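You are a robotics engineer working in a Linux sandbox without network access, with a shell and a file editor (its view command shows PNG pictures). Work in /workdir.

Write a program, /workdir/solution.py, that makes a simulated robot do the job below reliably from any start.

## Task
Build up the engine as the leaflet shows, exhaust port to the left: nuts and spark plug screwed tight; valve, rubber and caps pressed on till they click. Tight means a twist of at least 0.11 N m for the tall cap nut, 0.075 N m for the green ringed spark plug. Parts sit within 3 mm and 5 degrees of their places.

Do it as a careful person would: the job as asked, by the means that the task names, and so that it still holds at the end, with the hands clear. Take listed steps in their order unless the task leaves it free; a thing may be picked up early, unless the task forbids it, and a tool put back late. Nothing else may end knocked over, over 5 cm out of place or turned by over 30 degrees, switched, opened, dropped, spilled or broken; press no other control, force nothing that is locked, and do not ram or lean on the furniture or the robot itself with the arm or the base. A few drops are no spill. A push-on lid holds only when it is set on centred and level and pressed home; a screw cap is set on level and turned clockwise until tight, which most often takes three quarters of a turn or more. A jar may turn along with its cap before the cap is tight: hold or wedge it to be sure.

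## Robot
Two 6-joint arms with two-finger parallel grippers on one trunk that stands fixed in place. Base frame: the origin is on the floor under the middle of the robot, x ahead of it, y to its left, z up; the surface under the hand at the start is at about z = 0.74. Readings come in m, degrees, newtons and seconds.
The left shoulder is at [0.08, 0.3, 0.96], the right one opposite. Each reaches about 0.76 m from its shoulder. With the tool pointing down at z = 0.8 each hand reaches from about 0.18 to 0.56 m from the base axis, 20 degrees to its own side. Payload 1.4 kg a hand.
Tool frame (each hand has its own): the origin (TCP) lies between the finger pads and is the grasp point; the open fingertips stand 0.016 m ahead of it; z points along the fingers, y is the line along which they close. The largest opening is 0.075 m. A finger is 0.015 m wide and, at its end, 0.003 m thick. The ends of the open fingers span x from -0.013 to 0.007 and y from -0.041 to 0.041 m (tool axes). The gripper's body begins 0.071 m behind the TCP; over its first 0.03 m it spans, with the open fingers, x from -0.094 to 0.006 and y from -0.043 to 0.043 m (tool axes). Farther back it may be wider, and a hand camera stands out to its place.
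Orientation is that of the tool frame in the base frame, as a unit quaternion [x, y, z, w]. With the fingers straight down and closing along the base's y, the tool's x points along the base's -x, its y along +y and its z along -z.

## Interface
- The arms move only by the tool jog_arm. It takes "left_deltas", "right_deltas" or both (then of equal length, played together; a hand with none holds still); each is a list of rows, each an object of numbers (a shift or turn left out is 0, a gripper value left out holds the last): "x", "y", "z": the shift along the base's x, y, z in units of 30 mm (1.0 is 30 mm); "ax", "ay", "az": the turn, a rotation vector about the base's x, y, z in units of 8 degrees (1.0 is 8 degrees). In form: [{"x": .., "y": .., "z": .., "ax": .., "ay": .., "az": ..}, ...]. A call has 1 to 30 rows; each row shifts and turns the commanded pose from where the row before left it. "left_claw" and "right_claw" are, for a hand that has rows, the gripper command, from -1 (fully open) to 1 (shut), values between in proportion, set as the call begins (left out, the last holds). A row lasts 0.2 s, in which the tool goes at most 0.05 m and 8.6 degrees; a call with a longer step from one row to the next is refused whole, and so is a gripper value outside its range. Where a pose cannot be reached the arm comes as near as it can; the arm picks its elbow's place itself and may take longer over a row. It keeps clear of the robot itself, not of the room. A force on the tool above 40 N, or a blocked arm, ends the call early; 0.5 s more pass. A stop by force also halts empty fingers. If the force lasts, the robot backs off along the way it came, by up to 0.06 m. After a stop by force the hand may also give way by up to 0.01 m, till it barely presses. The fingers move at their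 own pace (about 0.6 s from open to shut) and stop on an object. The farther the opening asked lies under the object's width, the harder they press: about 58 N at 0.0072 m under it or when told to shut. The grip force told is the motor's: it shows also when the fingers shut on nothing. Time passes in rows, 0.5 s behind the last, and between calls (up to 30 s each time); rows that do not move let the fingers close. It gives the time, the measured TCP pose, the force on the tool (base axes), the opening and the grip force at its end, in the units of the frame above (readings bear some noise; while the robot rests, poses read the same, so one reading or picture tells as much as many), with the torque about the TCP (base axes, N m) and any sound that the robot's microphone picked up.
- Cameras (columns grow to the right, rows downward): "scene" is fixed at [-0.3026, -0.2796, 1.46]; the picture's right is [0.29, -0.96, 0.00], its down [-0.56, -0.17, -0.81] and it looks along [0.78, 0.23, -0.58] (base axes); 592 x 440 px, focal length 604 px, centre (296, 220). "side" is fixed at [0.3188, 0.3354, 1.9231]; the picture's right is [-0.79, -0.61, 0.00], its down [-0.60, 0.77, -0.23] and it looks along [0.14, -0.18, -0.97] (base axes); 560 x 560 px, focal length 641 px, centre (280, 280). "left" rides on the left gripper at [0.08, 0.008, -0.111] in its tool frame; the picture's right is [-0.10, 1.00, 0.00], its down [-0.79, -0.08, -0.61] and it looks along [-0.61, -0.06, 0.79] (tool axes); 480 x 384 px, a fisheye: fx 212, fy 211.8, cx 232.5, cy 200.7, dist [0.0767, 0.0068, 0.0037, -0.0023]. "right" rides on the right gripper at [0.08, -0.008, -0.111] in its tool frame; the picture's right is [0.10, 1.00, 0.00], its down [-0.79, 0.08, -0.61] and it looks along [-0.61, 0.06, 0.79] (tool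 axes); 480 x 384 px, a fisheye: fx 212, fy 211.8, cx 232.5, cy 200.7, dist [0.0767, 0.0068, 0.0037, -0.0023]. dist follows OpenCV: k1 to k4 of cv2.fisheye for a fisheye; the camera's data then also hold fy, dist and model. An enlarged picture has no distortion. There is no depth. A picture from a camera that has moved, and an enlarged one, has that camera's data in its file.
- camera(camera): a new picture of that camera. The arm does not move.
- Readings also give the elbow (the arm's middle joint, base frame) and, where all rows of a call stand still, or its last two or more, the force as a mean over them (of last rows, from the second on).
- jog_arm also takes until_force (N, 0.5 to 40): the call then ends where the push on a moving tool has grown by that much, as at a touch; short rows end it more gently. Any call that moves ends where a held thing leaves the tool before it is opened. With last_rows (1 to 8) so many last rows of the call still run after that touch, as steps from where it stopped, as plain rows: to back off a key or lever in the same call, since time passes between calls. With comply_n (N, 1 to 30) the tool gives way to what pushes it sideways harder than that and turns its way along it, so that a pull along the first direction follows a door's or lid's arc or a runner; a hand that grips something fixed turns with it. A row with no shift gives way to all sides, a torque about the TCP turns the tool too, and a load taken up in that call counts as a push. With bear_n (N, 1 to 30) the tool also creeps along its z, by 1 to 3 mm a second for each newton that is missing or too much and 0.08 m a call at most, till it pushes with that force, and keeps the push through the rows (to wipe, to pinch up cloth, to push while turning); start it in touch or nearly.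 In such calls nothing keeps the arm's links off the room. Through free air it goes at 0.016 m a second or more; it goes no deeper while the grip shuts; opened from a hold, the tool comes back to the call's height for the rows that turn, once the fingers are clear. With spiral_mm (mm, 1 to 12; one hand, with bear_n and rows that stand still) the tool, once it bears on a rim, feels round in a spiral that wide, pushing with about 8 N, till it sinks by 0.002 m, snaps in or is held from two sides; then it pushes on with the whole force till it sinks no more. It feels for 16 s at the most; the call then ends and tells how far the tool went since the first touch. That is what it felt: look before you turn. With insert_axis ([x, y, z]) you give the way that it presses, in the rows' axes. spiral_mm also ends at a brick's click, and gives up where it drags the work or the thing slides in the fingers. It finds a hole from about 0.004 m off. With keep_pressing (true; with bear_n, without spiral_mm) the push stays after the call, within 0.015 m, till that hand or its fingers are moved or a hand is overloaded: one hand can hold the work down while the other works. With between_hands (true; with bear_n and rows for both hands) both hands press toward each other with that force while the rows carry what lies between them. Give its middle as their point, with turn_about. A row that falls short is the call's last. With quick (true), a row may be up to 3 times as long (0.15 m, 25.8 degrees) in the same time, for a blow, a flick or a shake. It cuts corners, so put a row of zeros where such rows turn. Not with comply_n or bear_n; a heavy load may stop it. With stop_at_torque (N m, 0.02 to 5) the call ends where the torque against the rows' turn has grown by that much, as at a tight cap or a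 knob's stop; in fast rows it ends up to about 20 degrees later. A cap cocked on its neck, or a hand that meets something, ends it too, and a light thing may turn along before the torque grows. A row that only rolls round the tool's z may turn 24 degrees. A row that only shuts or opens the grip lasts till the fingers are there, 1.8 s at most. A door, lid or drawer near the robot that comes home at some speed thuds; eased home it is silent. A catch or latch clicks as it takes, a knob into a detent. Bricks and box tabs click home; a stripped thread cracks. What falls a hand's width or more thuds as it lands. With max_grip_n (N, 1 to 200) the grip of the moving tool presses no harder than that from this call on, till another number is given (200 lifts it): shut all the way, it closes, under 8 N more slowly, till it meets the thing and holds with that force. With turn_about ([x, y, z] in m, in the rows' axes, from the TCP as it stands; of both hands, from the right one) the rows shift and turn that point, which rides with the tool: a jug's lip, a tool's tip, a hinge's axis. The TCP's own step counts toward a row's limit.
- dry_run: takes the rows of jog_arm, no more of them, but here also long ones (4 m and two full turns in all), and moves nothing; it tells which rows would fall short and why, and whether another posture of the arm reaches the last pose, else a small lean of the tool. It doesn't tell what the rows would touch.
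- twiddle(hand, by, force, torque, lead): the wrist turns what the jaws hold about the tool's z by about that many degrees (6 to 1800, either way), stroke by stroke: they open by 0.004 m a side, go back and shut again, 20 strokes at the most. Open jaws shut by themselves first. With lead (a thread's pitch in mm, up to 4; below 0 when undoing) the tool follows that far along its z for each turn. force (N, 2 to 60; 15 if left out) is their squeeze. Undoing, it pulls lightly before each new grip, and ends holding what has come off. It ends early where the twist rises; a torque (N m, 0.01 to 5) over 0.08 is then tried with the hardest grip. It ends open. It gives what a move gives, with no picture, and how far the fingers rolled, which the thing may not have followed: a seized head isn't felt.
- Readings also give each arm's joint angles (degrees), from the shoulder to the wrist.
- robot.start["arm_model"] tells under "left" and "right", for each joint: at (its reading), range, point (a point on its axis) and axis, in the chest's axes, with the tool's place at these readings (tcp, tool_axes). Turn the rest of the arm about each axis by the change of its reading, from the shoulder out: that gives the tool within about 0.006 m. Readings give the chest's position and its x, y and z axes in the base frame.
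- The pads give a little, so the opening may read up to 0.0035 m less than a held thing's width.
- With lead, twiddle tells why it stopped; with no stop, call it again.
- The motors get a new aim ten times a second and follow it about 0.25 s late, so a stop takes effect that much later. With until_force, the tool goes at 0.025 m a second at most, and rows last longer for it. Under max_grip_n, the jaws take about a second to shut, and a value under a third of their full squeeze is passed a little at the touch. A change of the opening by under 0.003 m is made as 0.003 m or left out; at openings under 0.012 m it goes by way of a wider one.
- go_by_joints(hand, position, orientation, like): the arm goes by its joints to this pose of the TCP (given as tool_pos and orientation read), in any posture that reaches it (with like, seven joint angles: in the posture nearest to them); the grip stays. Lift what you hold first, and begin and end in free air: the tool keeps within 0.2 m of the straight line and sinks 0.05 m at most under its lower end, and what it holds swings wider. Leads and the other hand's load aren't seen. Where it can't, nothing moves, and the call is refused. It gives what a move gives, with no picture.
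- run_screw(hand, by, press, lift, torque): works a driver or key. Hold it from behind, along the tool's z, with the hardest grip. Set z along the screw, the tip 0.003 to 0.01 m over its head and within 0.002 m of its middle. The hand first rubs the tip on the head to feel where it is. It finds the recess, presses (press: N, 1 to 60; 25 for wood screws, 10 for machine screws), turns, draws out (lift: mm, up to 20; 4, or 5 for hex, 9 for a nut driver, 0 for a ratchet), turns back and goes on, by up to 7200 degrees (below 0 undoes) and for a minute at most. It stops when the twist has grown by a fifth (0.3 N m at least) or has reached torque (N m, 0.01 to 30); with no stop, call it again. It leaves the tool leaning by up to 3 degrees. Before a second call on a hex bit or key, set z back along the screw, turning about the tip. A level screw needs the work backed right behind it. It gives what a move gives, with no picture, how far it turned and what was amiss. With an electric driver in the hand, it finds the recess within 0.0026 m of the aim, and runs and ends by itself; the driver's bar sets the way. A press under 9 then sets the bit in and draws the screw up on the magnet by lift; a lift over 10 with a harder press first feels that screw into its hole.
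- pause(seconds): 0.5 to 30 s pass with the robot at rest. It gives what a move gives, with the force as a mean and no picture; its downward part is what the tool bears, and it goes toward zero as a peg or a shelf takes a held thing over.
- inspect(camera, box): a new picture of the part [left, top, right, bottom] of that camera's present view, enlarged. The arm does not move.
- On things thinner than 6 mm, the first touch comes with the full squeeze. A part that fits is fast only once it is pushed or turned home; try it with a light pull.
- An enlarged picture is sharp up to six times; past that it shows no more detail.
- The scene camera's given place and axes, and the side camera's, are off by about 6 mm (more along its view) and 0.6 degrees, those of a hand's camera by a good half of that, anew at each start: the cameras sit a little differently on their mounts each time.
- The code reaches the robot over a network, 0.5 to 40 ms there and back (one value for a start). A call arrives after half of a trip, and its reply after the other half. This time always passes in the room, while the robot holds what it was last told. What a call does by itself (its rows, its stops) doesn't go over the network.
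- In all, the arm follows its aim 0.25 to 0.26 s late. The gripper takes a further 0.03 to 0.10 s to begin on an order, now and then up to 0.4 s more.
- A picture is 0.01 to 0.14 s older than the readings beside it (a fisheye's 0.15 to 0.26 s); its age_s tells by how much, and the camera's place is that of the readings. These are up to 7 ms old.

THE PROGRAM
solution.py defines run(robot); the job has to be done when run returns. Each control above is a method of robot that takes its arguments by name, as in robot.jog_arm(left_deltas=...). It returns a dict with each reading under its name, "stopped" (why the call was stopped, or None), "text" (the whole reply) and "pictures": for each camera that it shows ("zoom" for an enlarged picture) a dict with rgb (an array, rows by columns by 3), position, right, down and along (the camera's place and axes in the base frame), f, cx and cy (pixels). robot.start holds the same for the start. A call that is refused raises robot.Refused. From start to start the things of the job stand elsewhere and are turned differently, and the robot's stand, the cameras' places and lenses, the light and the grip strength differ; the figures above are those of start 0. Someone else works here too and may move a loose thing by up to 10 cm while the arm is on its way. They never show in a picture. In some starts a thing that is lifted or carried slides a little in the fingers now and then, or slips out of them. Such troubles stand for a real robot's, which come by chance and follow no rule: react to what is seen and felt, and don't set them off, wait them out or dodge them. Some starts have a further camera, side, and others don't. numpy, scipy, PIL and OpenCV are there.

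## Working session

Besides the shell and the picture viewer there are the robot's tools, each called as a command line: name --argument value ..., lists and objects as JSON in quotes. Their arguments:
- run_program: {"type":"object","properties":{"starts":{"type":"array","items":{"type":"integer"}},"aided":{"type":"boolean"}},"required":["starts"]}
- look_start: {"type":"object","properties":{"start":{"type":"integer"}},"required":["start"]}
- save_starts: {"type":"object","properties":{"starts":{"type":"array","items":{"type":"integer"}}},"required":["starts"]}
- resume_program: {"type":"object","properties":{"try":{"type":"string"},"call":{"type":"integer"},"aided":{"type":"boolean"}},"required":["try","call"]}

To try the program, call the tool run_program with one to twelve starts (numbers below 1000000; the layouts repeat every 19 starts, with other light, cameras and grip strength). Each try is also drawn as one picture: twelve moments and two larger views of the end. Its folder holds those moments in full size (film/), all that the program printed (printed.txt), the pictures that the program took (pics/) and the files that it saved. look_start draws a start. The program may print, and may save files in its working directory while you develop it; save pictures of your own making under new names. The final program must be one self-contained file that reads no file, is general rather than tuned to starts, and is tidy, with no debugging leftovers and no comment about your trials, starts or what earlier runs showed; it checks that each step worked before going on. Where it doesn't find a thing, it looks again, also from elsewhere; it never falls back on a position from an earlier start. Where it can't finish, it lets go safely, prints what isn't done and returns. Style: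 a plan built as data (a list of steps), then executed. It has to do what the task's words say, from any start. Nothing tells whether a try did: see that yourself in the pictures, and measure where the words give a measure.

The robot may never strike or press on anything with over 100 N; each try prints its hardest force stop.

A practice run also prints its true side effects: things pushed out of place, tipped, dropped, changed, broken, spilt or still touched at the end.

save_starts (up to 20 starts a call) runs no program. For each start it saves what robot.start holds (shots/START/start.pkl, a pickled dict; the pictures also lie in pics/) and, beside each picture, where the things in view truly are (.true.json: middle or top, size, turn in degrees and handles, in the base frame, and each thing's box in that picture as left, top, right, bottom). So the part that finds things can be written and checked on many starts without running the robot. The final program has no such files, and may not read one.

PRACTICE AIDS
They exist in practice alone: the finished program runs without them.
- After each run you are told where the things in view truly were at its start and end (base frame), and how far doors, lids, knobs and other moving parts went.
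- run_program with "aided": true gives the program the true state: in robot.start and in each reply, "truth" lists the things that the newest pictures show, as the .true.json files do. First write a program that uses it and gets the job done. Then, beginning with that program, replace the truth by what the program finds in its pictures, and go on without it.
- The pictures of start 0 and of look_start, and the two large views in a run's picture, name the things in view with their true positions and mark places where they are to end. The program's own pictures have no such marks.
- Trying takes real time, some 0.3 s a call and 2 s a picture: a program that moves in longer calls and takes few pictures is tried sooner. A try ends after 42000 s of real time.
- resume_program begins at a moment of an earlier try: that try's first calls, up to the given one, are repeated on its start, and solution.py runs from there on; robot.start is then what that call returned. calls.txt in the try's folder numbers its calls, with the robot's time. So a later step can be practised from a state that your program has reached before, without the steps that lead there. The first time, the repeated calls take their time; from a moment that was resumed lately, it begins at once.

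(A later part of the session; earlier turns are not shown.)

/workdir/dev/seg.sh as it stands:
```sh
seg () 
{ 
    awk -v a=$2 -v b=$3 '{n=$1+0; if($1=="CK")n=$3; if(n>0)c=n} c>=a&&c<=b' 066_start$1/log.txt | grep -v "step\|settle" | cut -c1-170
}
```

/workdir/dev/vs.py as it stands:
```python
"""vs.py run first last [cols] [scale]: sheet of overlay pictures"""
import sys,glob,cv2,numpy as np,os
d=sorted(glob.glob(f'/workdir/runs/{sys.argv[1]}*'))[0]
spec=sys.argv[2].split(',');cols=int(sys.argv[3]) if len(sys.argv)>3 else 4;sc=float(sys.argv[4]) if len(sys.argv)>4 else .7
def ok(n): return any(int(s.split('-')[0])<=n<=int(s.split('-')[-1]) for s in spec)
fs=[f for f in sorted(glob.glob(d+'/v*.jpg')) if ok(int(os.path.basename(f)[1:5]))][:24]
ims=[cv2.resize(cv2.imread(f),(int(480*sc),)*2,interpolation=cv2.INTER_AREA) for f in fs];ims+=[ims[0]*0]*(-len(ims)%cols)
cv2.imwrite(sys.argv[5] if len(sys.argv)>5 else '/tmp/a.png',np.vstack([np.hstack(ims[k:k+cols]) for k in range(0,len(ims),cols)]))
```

```bash
cd /workdir/runs; . ../dev/seg.sh; seg 0 865 935; echo ======; seg 13 895 960
```

```text
865 line up [0.97 0.88 0.78 0.81 0.79 0.85] [ 0.3   0.01 -0.23] part [ 0.07  0.   -0.15  0.06 -0.35 -0.14] sd [0.15 0.12 0.09]
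865 off [0.16 0.37] height 6.09 [-0.37 -0.5   0.01]
866   sink 10.59 short 0.40
869 line up [0.97 0.9  0.87 0.66 0.92 0.61] [0.08 0.26 2.64] part [-0.2   0.01  0.24  0.09 -0.64 -0.23] sd [0.14 0.12 0.09]
869 lowered [-0.01 -0.04 -2.04  0.47  0.07  0.  ]
870   shake 3 [-0.07  0.26  0.19  0.17 -0.09 -0.12]
874 line up [0.93 0.55 0.81 0.46 0.78 0.4 ] [-0.15 -0.16 -2.92] part [-0.26 -0.    0.25 -0.11  0.31  0.26] sd [0.16 0.13 0.1 ]
874 lowered [ 0.    0.21 -4.8   0.39  0.66  0.  ]
CK call 877 t 930 cpu 120 placed washer
878 orient right [ 0.15  0.12  0.7   0.02 -0.09 -0.04]
879 locate washer [0.75 0.43 0.4  0.36] [ 0.22 -0.12 -0.12 -0.28 -0.12 -0.01]
879 standing -0.09 False
CK call 879 t 930 cpu 120 done 11 washer
886 look at washer [(array([ 0.48, -0.14,  0.02, -0.04,  0.08, -0.02]), 1.14)]
886 plan washer 1.97 [('right', 'hold 25 lean 36', 'skew 0', 30, [0.03, -0.03, 0.18], 1.0)]
890 level [ 0.09  2.25  1.09  0.18 -0.13  0.  ]
891 examine washer 0.98 [ 0.18  0.19 -0.04  0.26  0.13  5.99]
893 examine washer 0.98 [ 0.18  0.73 -0.38  0.02 -0.01  6.03]
895 examine washer 0.99 [ 0.08  0.    0.19  0.03 -0.15 -6.02]
898 grip 14.30 of 16.00 32.30 [-0.06 -1.63 -4.    0.67  1.31 -0.43]
900 load washer 1.00 [-0.43 -0.16 -0.29  0.25  0.3  -0.38] opening 14.00
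902 load washer 1.00 [ 0.11 -0.   -0.14  0.01  0.11 -0.03] opening 14.00
902 watched False
903 orient right [-0.32  0.2   0.05  0.11 -0.11  0.06]
904 load washer 0.99 [ 0.09  0.   -0.12 -0.02  0.03  0.02] opening 14.00
907 line up [1.   0.84 0.84] [ 0.54 -0.14 -0.14] part [-0.04  0.    0.04  0.02 -0.02 -0.07] sd [1.43 0.98 0.62]
907 off [ 0.66 -1.49] height 9.57 [ 0.37 -0.84  0.01]
910 line up [0.99 0.9  0.87] [ 0.08 -0.3  -0.14] part [ 0.    0.   -0.04 -0.05 -0.04  0.15] sd [1.43 0.97 0.62]
910 off [-0.26  0.35] height 8.86 [ 0.27 -0.92  0.01]
911   sink 13.36 short 8.44
912   sink 13.36 short 7.94
914 line up [0.99 0.9  0.85] [0.09 0.36 0.9 ] part [-0.01 -0.01  0.07  0.   -0.08 -0.01] sd [1.43 0.97 0.63]
914 lowered [ 0.6   0.03  4.16 -0.08  0.52  0.  ]
915   shake 3 [-3.61 -1.89 -2.68 -0.47  0.99 -0.1 ]
918 line up [0.96 0.94 0.84] [ 0.2   0.06 -1.01] part [-0.07  0.05 -0.03  0.05 -0.82 -0.15] sd [1.42 0.97 0.65]
918 lowered [-3.06 -1.87  0.45  0.06  0.98  0.  ]
920 orient right [-0.24  0.51 -0.17  0.08  0.08  0.12]
921 load washer 1.00 [ 0.   -0.04  0.03  0.04  0.04 -0.05] opening 14.00
924 line up [0.98 0.84 0.83] [-0.4  -0.41  0.12] part [-0.06  0.02  0.06  0.01 -0.09 -0.04] sd [1.42 0.97 0.65]
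924 off [0.57 1.77] height 8.28 [ 0.45 -1.2   0.01]
927 line up [0.99 0.79 0.79] [-0.4  -0.03 -0.36] part [-0.04 -0.01  0.08  0.   -0.01 -0.  ] sd [1.42 0.97 0.65]
927 off [0.23 0.83] height 7.52 [0.53 0.07 0.01]
930 line up [0.98 0.77 0.78] [ 0.53 -0.04  0.29] part [-0.07  0.05 -0.01  0.01 -0.11 -0.03] sd [1.42 0.97 0.65]
930 off [-0.51 -0.1 ] height 8.08 [0.4  0.62 0.01]
931   sink 12.58 short 6.84
932   sink 12.58 short 6.44
934 line up [0.98 0.76 0.79] [-0.63  0.55  0.66] part [ 0.03 -0.04  0.02 -0.03  0.14  0.07] sd [1.42 0.97 0.65]
934 lowered [ 0.36  0.19  3.64 -0.16 -1.01 -0.  ]
935   shake 3 [-4.5  -1.8  -2.65 -0.49  1.28 -0.01]
======
895 triangulate [0.41 0.32 0.31 0.27 0.34 0.15 0.41 0.2  0.23]
895 lowered [-0.49 -1.24  0.29  0.06  1.31  0.  ]
896   shake 3 [ 0.31  0.45  0.62  0.18 -0.18 -0.05]
900 line up [0.98 0.4  0.89 0.54 0.89 0.55] [ 0.41 -0.39 -0.98] part [-0.03  0.    0.04 -0.04  0.12  0.13] sd [0.11 0.23 0.11]
901 load washer 0.98 [-0.13  0.01  0.23  0.07 -0.1  -0.12] opening 13.90
902 triangulate [0.39 0.34 0.27 0.21 0.19 0.17 0.28 0.25 0.25]
902 lowered [-0.17 -1.07 -0.08 -0.06  1.19  0.  ]
904 orient right [-0.6  -0.1  -0.34  0.1   0.12 -0.14]
905 load washer 0.97 [-0.18  0.    0.31  0.04 -0.05 -0.07] opening 13.90
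909 line up [0.95 0.48 0.83 0.5  0.81 0.51] [ 0.42 -0.1  -0.42] part [ 0.87 -0.06 -1.44 -0.23  0.15  0.67] sd [0.11 0.25 0.11]
910 load washer 0.96 [-0.39  0.03  0.65  0.3  -0.15 -0.49] opening 13.90
911 triangulate [0.38 0.77 0.4  0.73 0.39 0.55 0.18 0.45 0.27]
911 off [-0.74  4.25] height 8.35 [ 0.3  -1.31  0.01]
915 line up [0.96 0.46 0.78 0.5  0.81 0.47] [ 0.19  0.28 -0.11] part [-0.8   0.15  1.82 -0.2   0.1   0.55] sd [0.11 0.24 0.11]
916 load washer 0.97 [-0.34  0.    0.54  0.26 -0.03 -0.43] opening 13.90
917 triangulate [0.43 0.43 0.36 0.32 0.25 0.66 0.18 0.63 0.16]
917 off [0.18 4.18] height 8.35 [-0.14 -0.68  0.01]
921 line up [0.88 0.68 0.81 0.48 0.86 0.45] [-0.36 -0.39  0.05] part [ 0.77  0.04 -0.52  0.02  0.36 -0.08] sd [0.1  0.22 0.1 ]
921 off [0.04 1.99] height 8.61 [0.13 0.45 0.01]
925 line up [0.89 0.71 0.91 0.37 0.91 0.39] [-0.23  0.64  0.4 ] part [-0.09  0.01  0.16  0.01  0.15  0.  ] sd [0.1  0.22 0.1 ]
925 off [-0.    0.47] height 9.11 [-0.07  0.72  0.01]
926   sink 13.61 short 9.69
927   sink 13.61 short 8.27
930 line up [0.89 0.74 0.85 0.35 0.88 0.4 ] [ 0.05 -0.37  1.62] part [ 0.67 -0.07 -1.08  0.02  0.05 -0.1 ] sd [0.1  0.22 0.1 ]
930 lowered [ 2.86 -2.67  7.8   0.48 -1.82  0.  ]
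932 orient right [ 0.04 -0.19 -0.65 -0.05 -0.   -0.07]
933 load washer 0.90 [-1.7   0.15  2.76  0.07 -0.01 -0.18] opening 13.90
937 line up [0.91 0.69 0.81 0.37 0.83 0.37] [ 0.01  0.79 -0.94] part [ 0.44 -0.02 -0.79  0.01 -0.09 -0.03] sd [0.1  0.22 0.1 ]
937 off [0.31 1.33] height 8.21 [ 0.6  -1.04  0.01]
941 line up [0.88 0.73 0.78 0.34 0.85 0.34] [ 0.19 -0.16  0.17] part [ 0.53 -0.06 -0.85  0.09  0.09 -0.26] sd [0.1  0.22 0.1 ]
941 off [-0.25  1.86] height 7.64 [ 0.43 -0.38  0.01]
945 line up [0.83 0.74 0.79 0.34 0.85 0.34] [-0.23 -0.05 -0.21] part [ 0.15  0.   -0.29  0.01 -0.11  0.  ] sd [0.1  0.22 0.1 ]
945 off [-0.73  2.09] height 7.58 [ 0.25 -0.11  0.01]
949 line up [0.87 0.71 0.85 0.33 0.84 0.32] [ 0.01 -0.02  0.01] part [-0.13  0.04  0.19 -0.17 -0.38  0.51] sd [0.1  0.21 0.1 ]
949 off [-1.07  1.79] height 7.60 [-0.15 -0.33  0.01]
953 line up [0.87 0.72 0.84 0.3  0.88 0.33] [-0.07  0.08  0.11] part [ 0.09 -0.03 -0.05 -0.06  0.13  0.15] sd [0.1  0.21 0.1 ]
953 off [-1.11  1.86] height 7.64 [-0.13 -0.28  0.01]
957 line up [0.86 0.74 0.83 0.33 0.85 0.34] [ 0.01  0.15 -0.09] part [ 0.02  0.   -0.11  0.06 -0.1  -0.19] sd [0.1  0.21 0.1 ]
957 off [-1.1   1.81] height 7.66 [-0.23 -0.14  0.01]
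```

```bash
cd /workdir/dev; sed -i 's#glob.glob(f./workdir/runs/{sys.argv\[1\]}\*.)#glob.glob(f"/workdir/runs/{sys.argv[1]}") or glob.glob(f"/workdir/runs/{sys.argv[1]}*")#' vs.py; python3 vs.py 066_start0 891-940 5 0.62; . ./seg.sh; cd ../runs; seg 0 936 1015 | grep -v "line up"
```

```text
938 lowered [-3.83 -2.08  0.25 -0.38  0.   -0.  ]
940 orient right [ 0.18 -0.22  0.37  0.19  0.02 -0.21]
941 load washer 0.99 [ 0.08  0.   -0.09 -0.04  0.15  0.05] opening 14.00
944 off [ 0.03 -0.36] height 12.44 [ 0.69 -1.11  0.02]
947 off [ 0.54 -0.31] height 3.40 [ 0.41 -0.55  0.  ]
950 off [ 0.62 -0.2 ] height 3.43 [ 0.37 -0.36  0.  ]
953 off [ 0.49 -0.23] height 3.39 [ 0.41 -0.22  0.  ]
954   sink 7.89 short 7.10
955   sink 7.89 short 6.85
957 lowered [-0.58  0.22  3.41 -0.06 -0.24  0.  ]
958   shake 3 [-2.63 -0.97 -2.36 -0.2   0.85 -0.12]
961 lowered [-3.2  -1.1   0.49 -0.23  0.51  0.  ]
963 orient right [-0.09  0.26 -0.05  0.15  0.05  0.03]
964 load washer 0.97 [ 0.03 -0.05  0.04  0.    0.12 -0.  ] opening 14.00
967 off [ 0.53 -0.13] height 7.43 [ 0.54 -1.1   0.01]
970 off [0.5  0.17] height 5.61 [ 0.46 -0.67  0.01]
971   sink 10.11 short 6.56
972   sink 10.11 short 6.03
974 lowered [-0.5   0.03  3.12 -0.29  0.27  0.  ]
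975   shake 3 [-2.92 -1.03 -2.13 -0.27  0.82 -0.03]
978 lowered [-3.25 -2.2   0.51 -0.4   1.02 -0.  ]
washer: the washer does not go on
CK call 979 t 1035 cpu 136 trouble
983 load washer 1.00 [ 0.11  0.02 -0.17  0.05  0.05 -0.09] opening 14.00
984 level [0. 0. 0. 0. 0. 0.]
986 put down False [ 3.26 -4.9   4.92 -0.78 -0.94 -0.02]
995 look at washer [(array([ 1.44, -2.3 , -5.81,  0.6 ,  0.54,  8.45]), 1.13)]
995 plan washer 2.37 [('right', 'hold 40 lean 36', 'skew 0', 30, [0.03, -0.03, 0.18], 1.0)]
998 level [0. 0. 0. 0. 0. 0.]
999 examine washer 0.97 [ 0.83  0.98  1.09  0.07 -0.11 -5.92]
1001 examine washer 0.99 [-0.56 -0.37  1.71  0.06 -0.    6.02]
1003 examine washer 0.97 [-0.25  0.27  0.18  0.07 -0.02 -5.99]
1009   sink 1.95 short 1.62
1010 grip 0.00 of 16.00 15.70 [-0.63 -3.17  1.17 -0.31 -0.11 -0.43]
washer: the fingers have missed the washer
CK call 1012 t 1080 cpu 138 trouble
```

View /tmp/a.png

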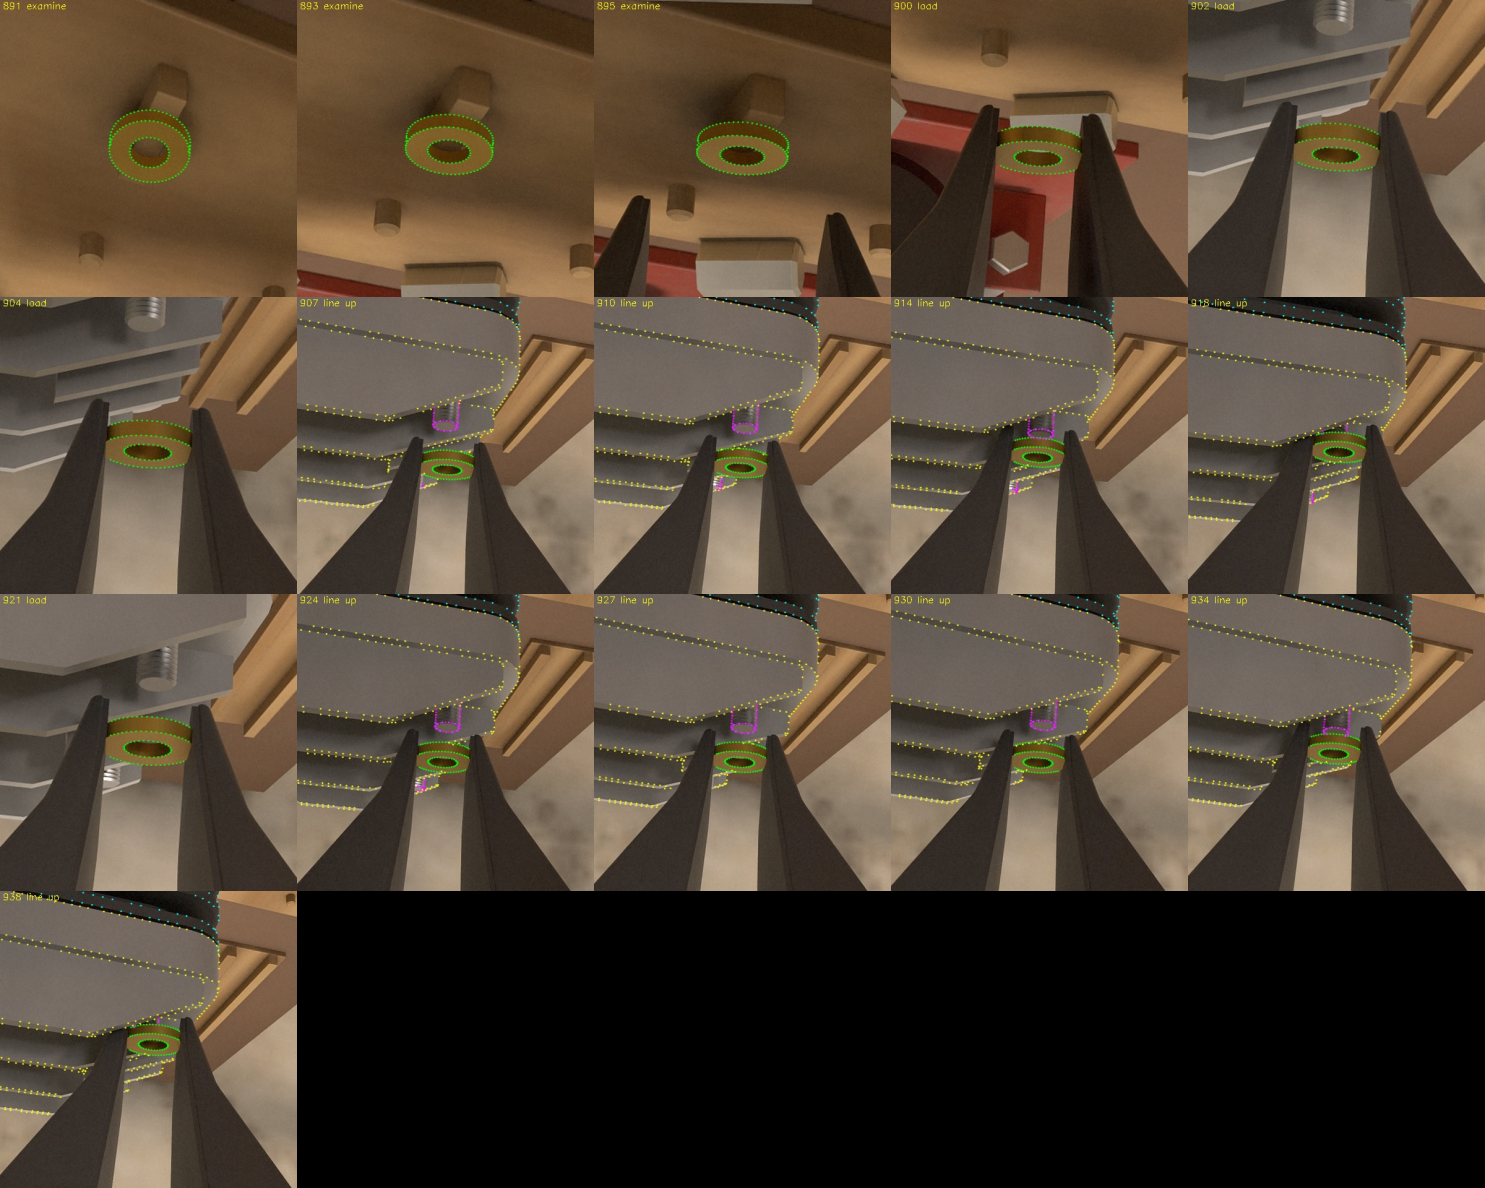

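```bash
cd /workdir/runs; awk '$1>=895 && $1<=898' 066_start0/log.txt | cut -c1-220; grep -h " grip " 066_*/log.txt | awk '{print}' | sed 's/.*grip//' | awk -F'[][]' '{print $2}' | python3 -c "
import sys,numpy as np
a=np.array([[float(x) for x in l.split()] for l in sys.stdin]);print(len(a));print(np.percentile(np.abs(a),[50,80,90,95,99,100],axis=0).round(1));print(np.percentile(a[:,2],[0,1,5,10,50,90,95,99,100]))"; cat ../src/b_shapes.py | sed -n '120,262p'
```

```text
895 examine washer 0.99 [ 0.08  0.    0.19  0.03 -0.15 -6.02]
896 settle [ 3.4  -0.14 -1.65  0.04 -0.15 -0.12]
897    step right [-0.82  0.    0.   -0.6  -1.47  0.  ] share [0.99  nan  nan 1.04 0.78  nan] boost [1.7  1.15 1.15 1.15 1.15 1.15] friction [-0.24  0.    0.   -0.93 -0.9   0.  ]
897 settle [-0.6   0.55 -0.04 -0.35 -0.38  0.14]
898 grip 14.30 of 16.00 32.30 [-0.06 -1.63 -4.    0.67  1.31 -0.43]
206
[[ 0.4  0.4  0.6  0.3  0.3  0.4]
 [ 1.   0.9  1.1  0.8  0.6  0.9]
 [ 1.5  1.5  1.8  1.2  0.9  1.2]
 [ 1.9  2.3  2.4  1.4  1.2  1.5]
 [ 7.7  4.3  7.9  2.1  2.3  1.8]
 [ 8.6 27.4 10.5  2.5  3.4  1.9]]
[-4.     -2.4385 -1.57   -0.985   0.065   1.335   2.0875  7.88   10.53  ]

def head_shape():
    s = Shape(2.0)
    s.slab(94, 94, 12, 0, 12, "grey")
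    s.ring(7.6, 12)
    for x, y in STUDS:
        s.ring(4.4, 12, at(x, y))
    sideways = pose(matrix=np.c_[Y, Z, X])
    for side in (1, -1):
        for x, end, top in ((15.1, 46, 14.7), (43, 40, 12.9)):
            outline = np.array([(-end, 12), (end, 12), (end, 18.7), (top, 32), (-top, 32), (-end, 18.7)])
            s.prism(outline, side * x - 1.5, side * x + 1.5, "grey", sideways)
        s.prism(np.array([(17, 12), (46, 12), (46, 18.7), (17, 30.6)]) * [side, 1], -1.5, 1.5, "grey", sideways)
    return s.finish()


def washer_shape():
    s = Shape(0.8)
    s.lathe([(8, 0), (8, 2.5)], "yellow")
    s.ring(3.9, 0)
    s.ring(3.9, 2.5)
    return s.finish()


def nut_shape():
    s = Shape(0.8)
    s.prism(hexagon(13), 0, 24.8, "grey")
    s.solid(np.vstack([level(hexagon(13), 24.8), level(hexagon(11), 26)]), "grey")
    s.loop(hexagon(11), 26)
    s.ring(4.4, 0)
    return s.finish()


def plug_shape():
    s = Shape(1.0)
    s.lathe([(5.5, 0), (6.8, 1), (6.8, 12)], "black", rings=(0, 2))
    s.lathe([(10, 12), (10, 20)], "grey")
    s.prism(hexagon(20.6), 20, 29.2, "grey")
    s.lathe([(6, 29.2), (6, 60.4), (5, 61.9)], "grey")
    s.lathe([(3, 61.9), (3, 69.3)], "grey")
    for z in (33.9, 35, 36.4, 37.5):
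        s.ring(6.05, z)
    return s.finish()


def plug_cap_shape():
    s = Shape(1.0)
    s.lathe([(10.5, 0), (10.5, 36), (7, 46)], "scarlet", rings=(0, 2))
    s.ring(7.8, 0)
    return s.finish()


WASHER_RIBS = [(x, -27) for x in (-75, -25, 25, 75)]
PEGS = [(x, 15) for x in (-75, -25, 25, 75)] + [(-120, 0), (120, 0)]


def board_shape():
    s = Shape(2.5)
    s.plank(279.5, 99.5, 0, 8, "wood")
    for x, y in PEGS:
        s.lathe([(3, 8), (3, 14)], "wood", at(x, y))
    for x, y in WASHER_RIBS:
        s.plank(6, 24, 8, 15, "wood", at(x, y))
    return s.finish()


def rack_shape():
    s = Shape(2.5)
    s.plank(220, 60, 0, 4, "wood")
    for y in (-18, 18):
        s.plank(220, 8, 4, 14, "wood", at(0, y))
    return s.finish()


def block_shape():
    s = Shape(3.0)
    s.plank(140, 140, 0, 28, "wood")
    s.loop(rounded(27.8, 35.8, 0), 28, at(0, 35))
    s.ring(7.45, 28, at(-45, -35))
    s.ring(8.45, 28, at(45, -35))
    return s.finish()


def leaflet_shape():
    s = Shape(6.0)
    face = pose((0, 0, 6.5), rot(X * 60 * DEG)) @ at(0, 150)
    s.prism(rounded(420, 300, 0), -3, 0, "paper", face, loops=(1,), uprights=False)
    s.solid([(x, y, z) for x in (-210, 210) for y, z in ((3, 0), (185, 0), (185, 10), (130, 220))], "paper")
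    return s.finish()


# Along a finger: z, the x of its sloping edge, and the y of its inner and outer faces.
FINGER = np.array([(16, -5.5, -0.1, 2.8), (-10.8, -29.7, 0.7, 7.5), (-28, -45.5, 1.8, 14.7), (-40, -62, 2.6, 19.7),
                   (-46, -77, 3.0, 22.2), (-50, -96, 3.0, 24), (-59, -96, 3.0, 25)])
FINGER_EDGE = 5.5


def finger_shape(side):
    s = Shape(2.0)
    cuts = np.array([[(FINGER_EDGE, side * outer, z), (FINGER_EDGE, side * inner, z), (x, side * inner, z),
                      (x, side * min(outer, 15), z)] for z, x, inner, outer in FINGER])
    for k in range(len(cuts) - 1):
        s.solid(np.vstack(cuts[k:k + 2]), "black")
        for a, b in zip(cuts[k, :3], cuts[k + 1, :3]):
            if k < 3:
                s.line(a, b)
    s.line(cuts[0, 0], cuts[0, 1])
    s.line(cuts[0, 1], cuts[0, 2])
    s.box((-96, -side * 30, -68), (6, side * 25, -59), "black")
    return s.finish()


def palm_shape():
    s = Shape(3.0)
    s.box((-95, -44, -86), (6, 44, -66), "black")
    s.solid(np.vstack([level(polygon(32, 12), z) for z in (-86, -200)]), "black", at(-43.5))
    return s.finish()


def camera_shape():
    s = Shape(3.0)
    s.box((-20, -12, -132), (100, 12, -112), "black")
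    return s.finish()


def finger_balls():
    """Balls (x, y, z, radius) that cover the finger on the +y side; they are finest at the tip."""
    balls = []
    for z in (16, 13, 10, 6, 2, -3, -9, -16, -24, -33, -42, -50, -60):
        far, inner, outer = (np.interp(-z, -FINGER[:, 0], FINGER[:, k]) for k in (1, 2, 3))
        radius = min((outer - inner) / 2, (16 - z) / 8)
        for x in np.linspace(FINGER_EDGE - radius, far + radius, 2 + round((FINGER_EDGE - far) / (4 + 2 * radius))):
            balls += [(x, y, z, radius) for y in {round(inner + radius, 1), round(outer - radius, 1)}]
    return np.array(balls) * MM


FINGER_BALLS = finger_balls()
PALM_BALLS = np.array([(x, y, -74, 14) for x in (-84, -64, -44, -24, -4) for y in (-32, -11, 11, 32)]
                      + [(-43.5, 0, z, 32) for z in (-100, -125, -150, -175)] + [(-80, 0, -95, 18)]
                      + [(x, 0, -124, 10) for x in (0, 18, 36, 54, 70)] + [(88, 0, -121, 21)]) * MM
FINGERS, PALM, CAMERA = {side: finger_shape(side) for side in (1, -1)}, palm_shape(), camera_shape()
```

```bash
cd /workdir/runs; . ../dev/seg.sh; seg 7 1160 1400 | grep -v "line up\|examine\|load \|orient\|level" | cut -c1-130 | awk '/twist/{printf "%s:%s/%s/%s ", $1,$3,$4,$5; next} {print ""; print}' | grep -v '^$'
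```

```text
1163 gauge 0.88 [ 0.13 -0.    6.5 ] tilt 0.43 phase 45.90
1165:0.15/23.80/0.00 1166:0.11/24.00/0.00 1168:0.15/12.00/18.70 1169:0.13/12.00/19.10 1171:0.08/12.40/21.60 1172:0.15/12.40/21.10 1174:0.17/13.80/22.00 1175:0.12/13.80/21.90 1177:0.15/12.00/18.10 1178:0.16/12.00/21.40 
1181 gauge 0.92 [ 0.61 -0.    5.46] tilt 0.46 phase 8.56
1182:0.16/13.60/21.00 1183:0.08/13.20/19.00 1185:0.12/13.60/21.80 1186:0.16/13.60/22.30 1188:0.16/12.00/20.20 1189:0.14/12.00/19.90 1191:0.18/13.60/20.10 1192:0.19/13.60/21.20 
1195 gauge 0.91 [0.24 0.06 4.29] tilt 0.41 phase 46.26
1196:0.15/12.00/18.90 1197:0.11/12.00/18.40 1199:0.14/12.00/21.50 1200:0.15/12.00/21.20 1202:0.15/0.00/41.50 1203:0.12/0.00/41.70 1205:0.12/0.00/0.00 1206:0.09/0.00/0.10 
1209 gauge 0.68 [-0.78 -0.02  4.43] tilt 0.27 phase 42.81
1210:0.10/0.00/0.00 1211:0.12/0.00/0.30 1213:0.10/0.00/0.10 1214:0.13/0.00/0.20 1216:0.11/0.00/41.70 1217:0.11/0.00/41.70 1219:0.10/0.00/0.00 1220:0.06/0.00/0.00 
1223 gauge 0.92 [0.4  0.03 4.61] tilt 0.55 phase 15.13
1224:0.12/0.00/0.00 1225:0.13/0.00/0.00 1227:0.11/0.00/1.20 1228:0.10/0.00/1.10 1230:0.17/0.00/2.30 1231:0.12/0.00/2.30 1233:0.12/0.00/0.00 1234:0.14/0.00/0.10 
1237 gauge 0.94 [0.39 0.02 4.9 ] tilt 0.60 phase 29.33
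1238:0.12/0.00/41.60 1239:0.11/0.00/42.10 1241:0.08/0.00/0.20 1242:0.09/0.00/0.50 1244:0.11/0.00/0.00 1245:0.11/0.00/0.10 1247:0.11/0.00/0.10 1248:0.13/0.00/0.10 
1251 gauge 0.92 [ 0.09 -0.04  5.1 ] tilt 0.47 phase 25.36
1252:0.09/0.00/41.60 1253:0.13/0.00/42.00 1255:0.10/0.00/0.00 1256:0.11/0.00/0.00 1258:0.11/0.00/0.00 1259:0.09/0.00/0.10 1261:0.14/0.00/0.10 1262:0.13/0.00/0.00 
1265 gauge 0.90 [ 0.18 -0.02  5.33] tilt 0.62 phase 25.60
1266:0.15/0.00/0.10 1267:0.13/0.00/0.10 1269:0.12/0.00/0.00 1270:0.13/0.00/0.10 1272:0.14/0.00/0.10 1273:0.13/0.00/0.10 1275:0.10/0.00/0.00 1276:0.12/0.00/0.00 
1279 gauge 0.97 [0.27 0.04 5.23] tilt 0.64 phase 53.10
1280:0.10/0.00/41.30 1281:0.12/0.00/41.60 1283:0.17/0.00/0.10 1284:0.15/0.00/0.00 1286:0.11/0.00/0.10 1287:0.13/0.00/0.00 1289:0.12/0.00/0.10 1290:0.12/0.00/0.00 
1293 gauge 0.91 [0.26 0.02 5.61] tilt 0.55 phase 25.42
1294:0.11/0.00/0.10 1295:0.13/0.00/0.10 1297:0.10/0.00/0.10 1298:0.13/0.00/0.10 1300:0.14/0.00/42.00 1301:0.08/0.00/41.20 1303:0.11/0.00/0.10 1304:0.15/0.00/0.00 
1307 gauge 0.93 [0.47 0.05 5.71] tilt 0.52 phase 55.72
1308:0.11/0.00/0.00 1309:0.13/0.00/0.00 1311:0.13/0.00/0.20 1312:0.09/0.00/0.20 1314:0.12/0.00/0.00 1315:0.13/0.00/0.10 1317:0.14/0.00/41.70 1318:0.15/0.00/41.70 
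1321 gauge 0.90 [ 0.15 -0.01  6.5 ] tilt 0.74 phase 29.36
nut: the right arm was stopped: stopped in row 10 (right hand): the force on the tool passed its limit at 55 N (the readings are f
CK call 1322 t 2020 cpu 174 trouble
1324 stroke right 19 48.00
1329 gauge 0.89 [-0.27  0.08  6.51] tilt 0.49 phase 28.92
1331:0.13/23.80/0.00 1332:0.10/24.00/0.00 1334:0.13/12.00/20.40 1335:0.16/12.00/19.80 1337:0.18/13.80/19.20 1338:0.16/13.60/18.70 1340:0.13/12.20/20.00 1341:0.15/12.00/19.80 1343:0.12/13.60/18.30 1344:0.14/13.60/17.40 
1347 gauge 0.93 [0.97 0.02 5.53] tilt 0.48 phase 47.55
1348:0.15/12.00/18.30 1349:0.14/12.00/18.50 1351:0.13/13.60/20.30 1352:0.16/13.60/18.60 1354:0.17/12.00/19.40 1355:0.12/12.00/19.40 1357:0.15/13.60/19.20 1358:0.20/12.00/19.90 
1361 gauge 0.93 [0.89 0.02 4.43] tilt 0.60 phase 6.39
1362:0.14/13.60/20.10 1363:0.16/13.60/20.10 1365:0.18/12.00/18.80 1366:0.15/12.00/18.50 1368:0.16/13.60/19.20 1369:0.11/13.60/18.20 1371:0.14/12.00/20.20 1372:0.19/12.00/20.00 
1375 gauge 0.93 [1.21 0.02 3.49] tilt 0.56 phase 9.75
1376:0.13/13.60/19.40 1377:0.12/13.60/18.60 1379:0.12/12.00/20.00 1380:0.12/12.00/20.20 1382:0.16/13.60/19.50 1383:0.12/13.60/18.80 1385:0.14/12.00/19.50 1386:0.14/12.00/19.70 
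1389 gauge 0.95 [0.93 0.11 2.61] tilt 0.77 phase 12.04
nut: the right arm was stopped: stopped in row 6 (right hand): the held thing left the tool; the commanded pose is now the measure
CK call 1390 t 2228 cpu 176 trouble
1392 stroke right 19 48.00
1397 gauge 0.93 [0.47 0.06 2.65] tilt 0.61 phase 24.35
1399:0.12/24.00/0.00 1400:0.13/23.80/0.00 
```

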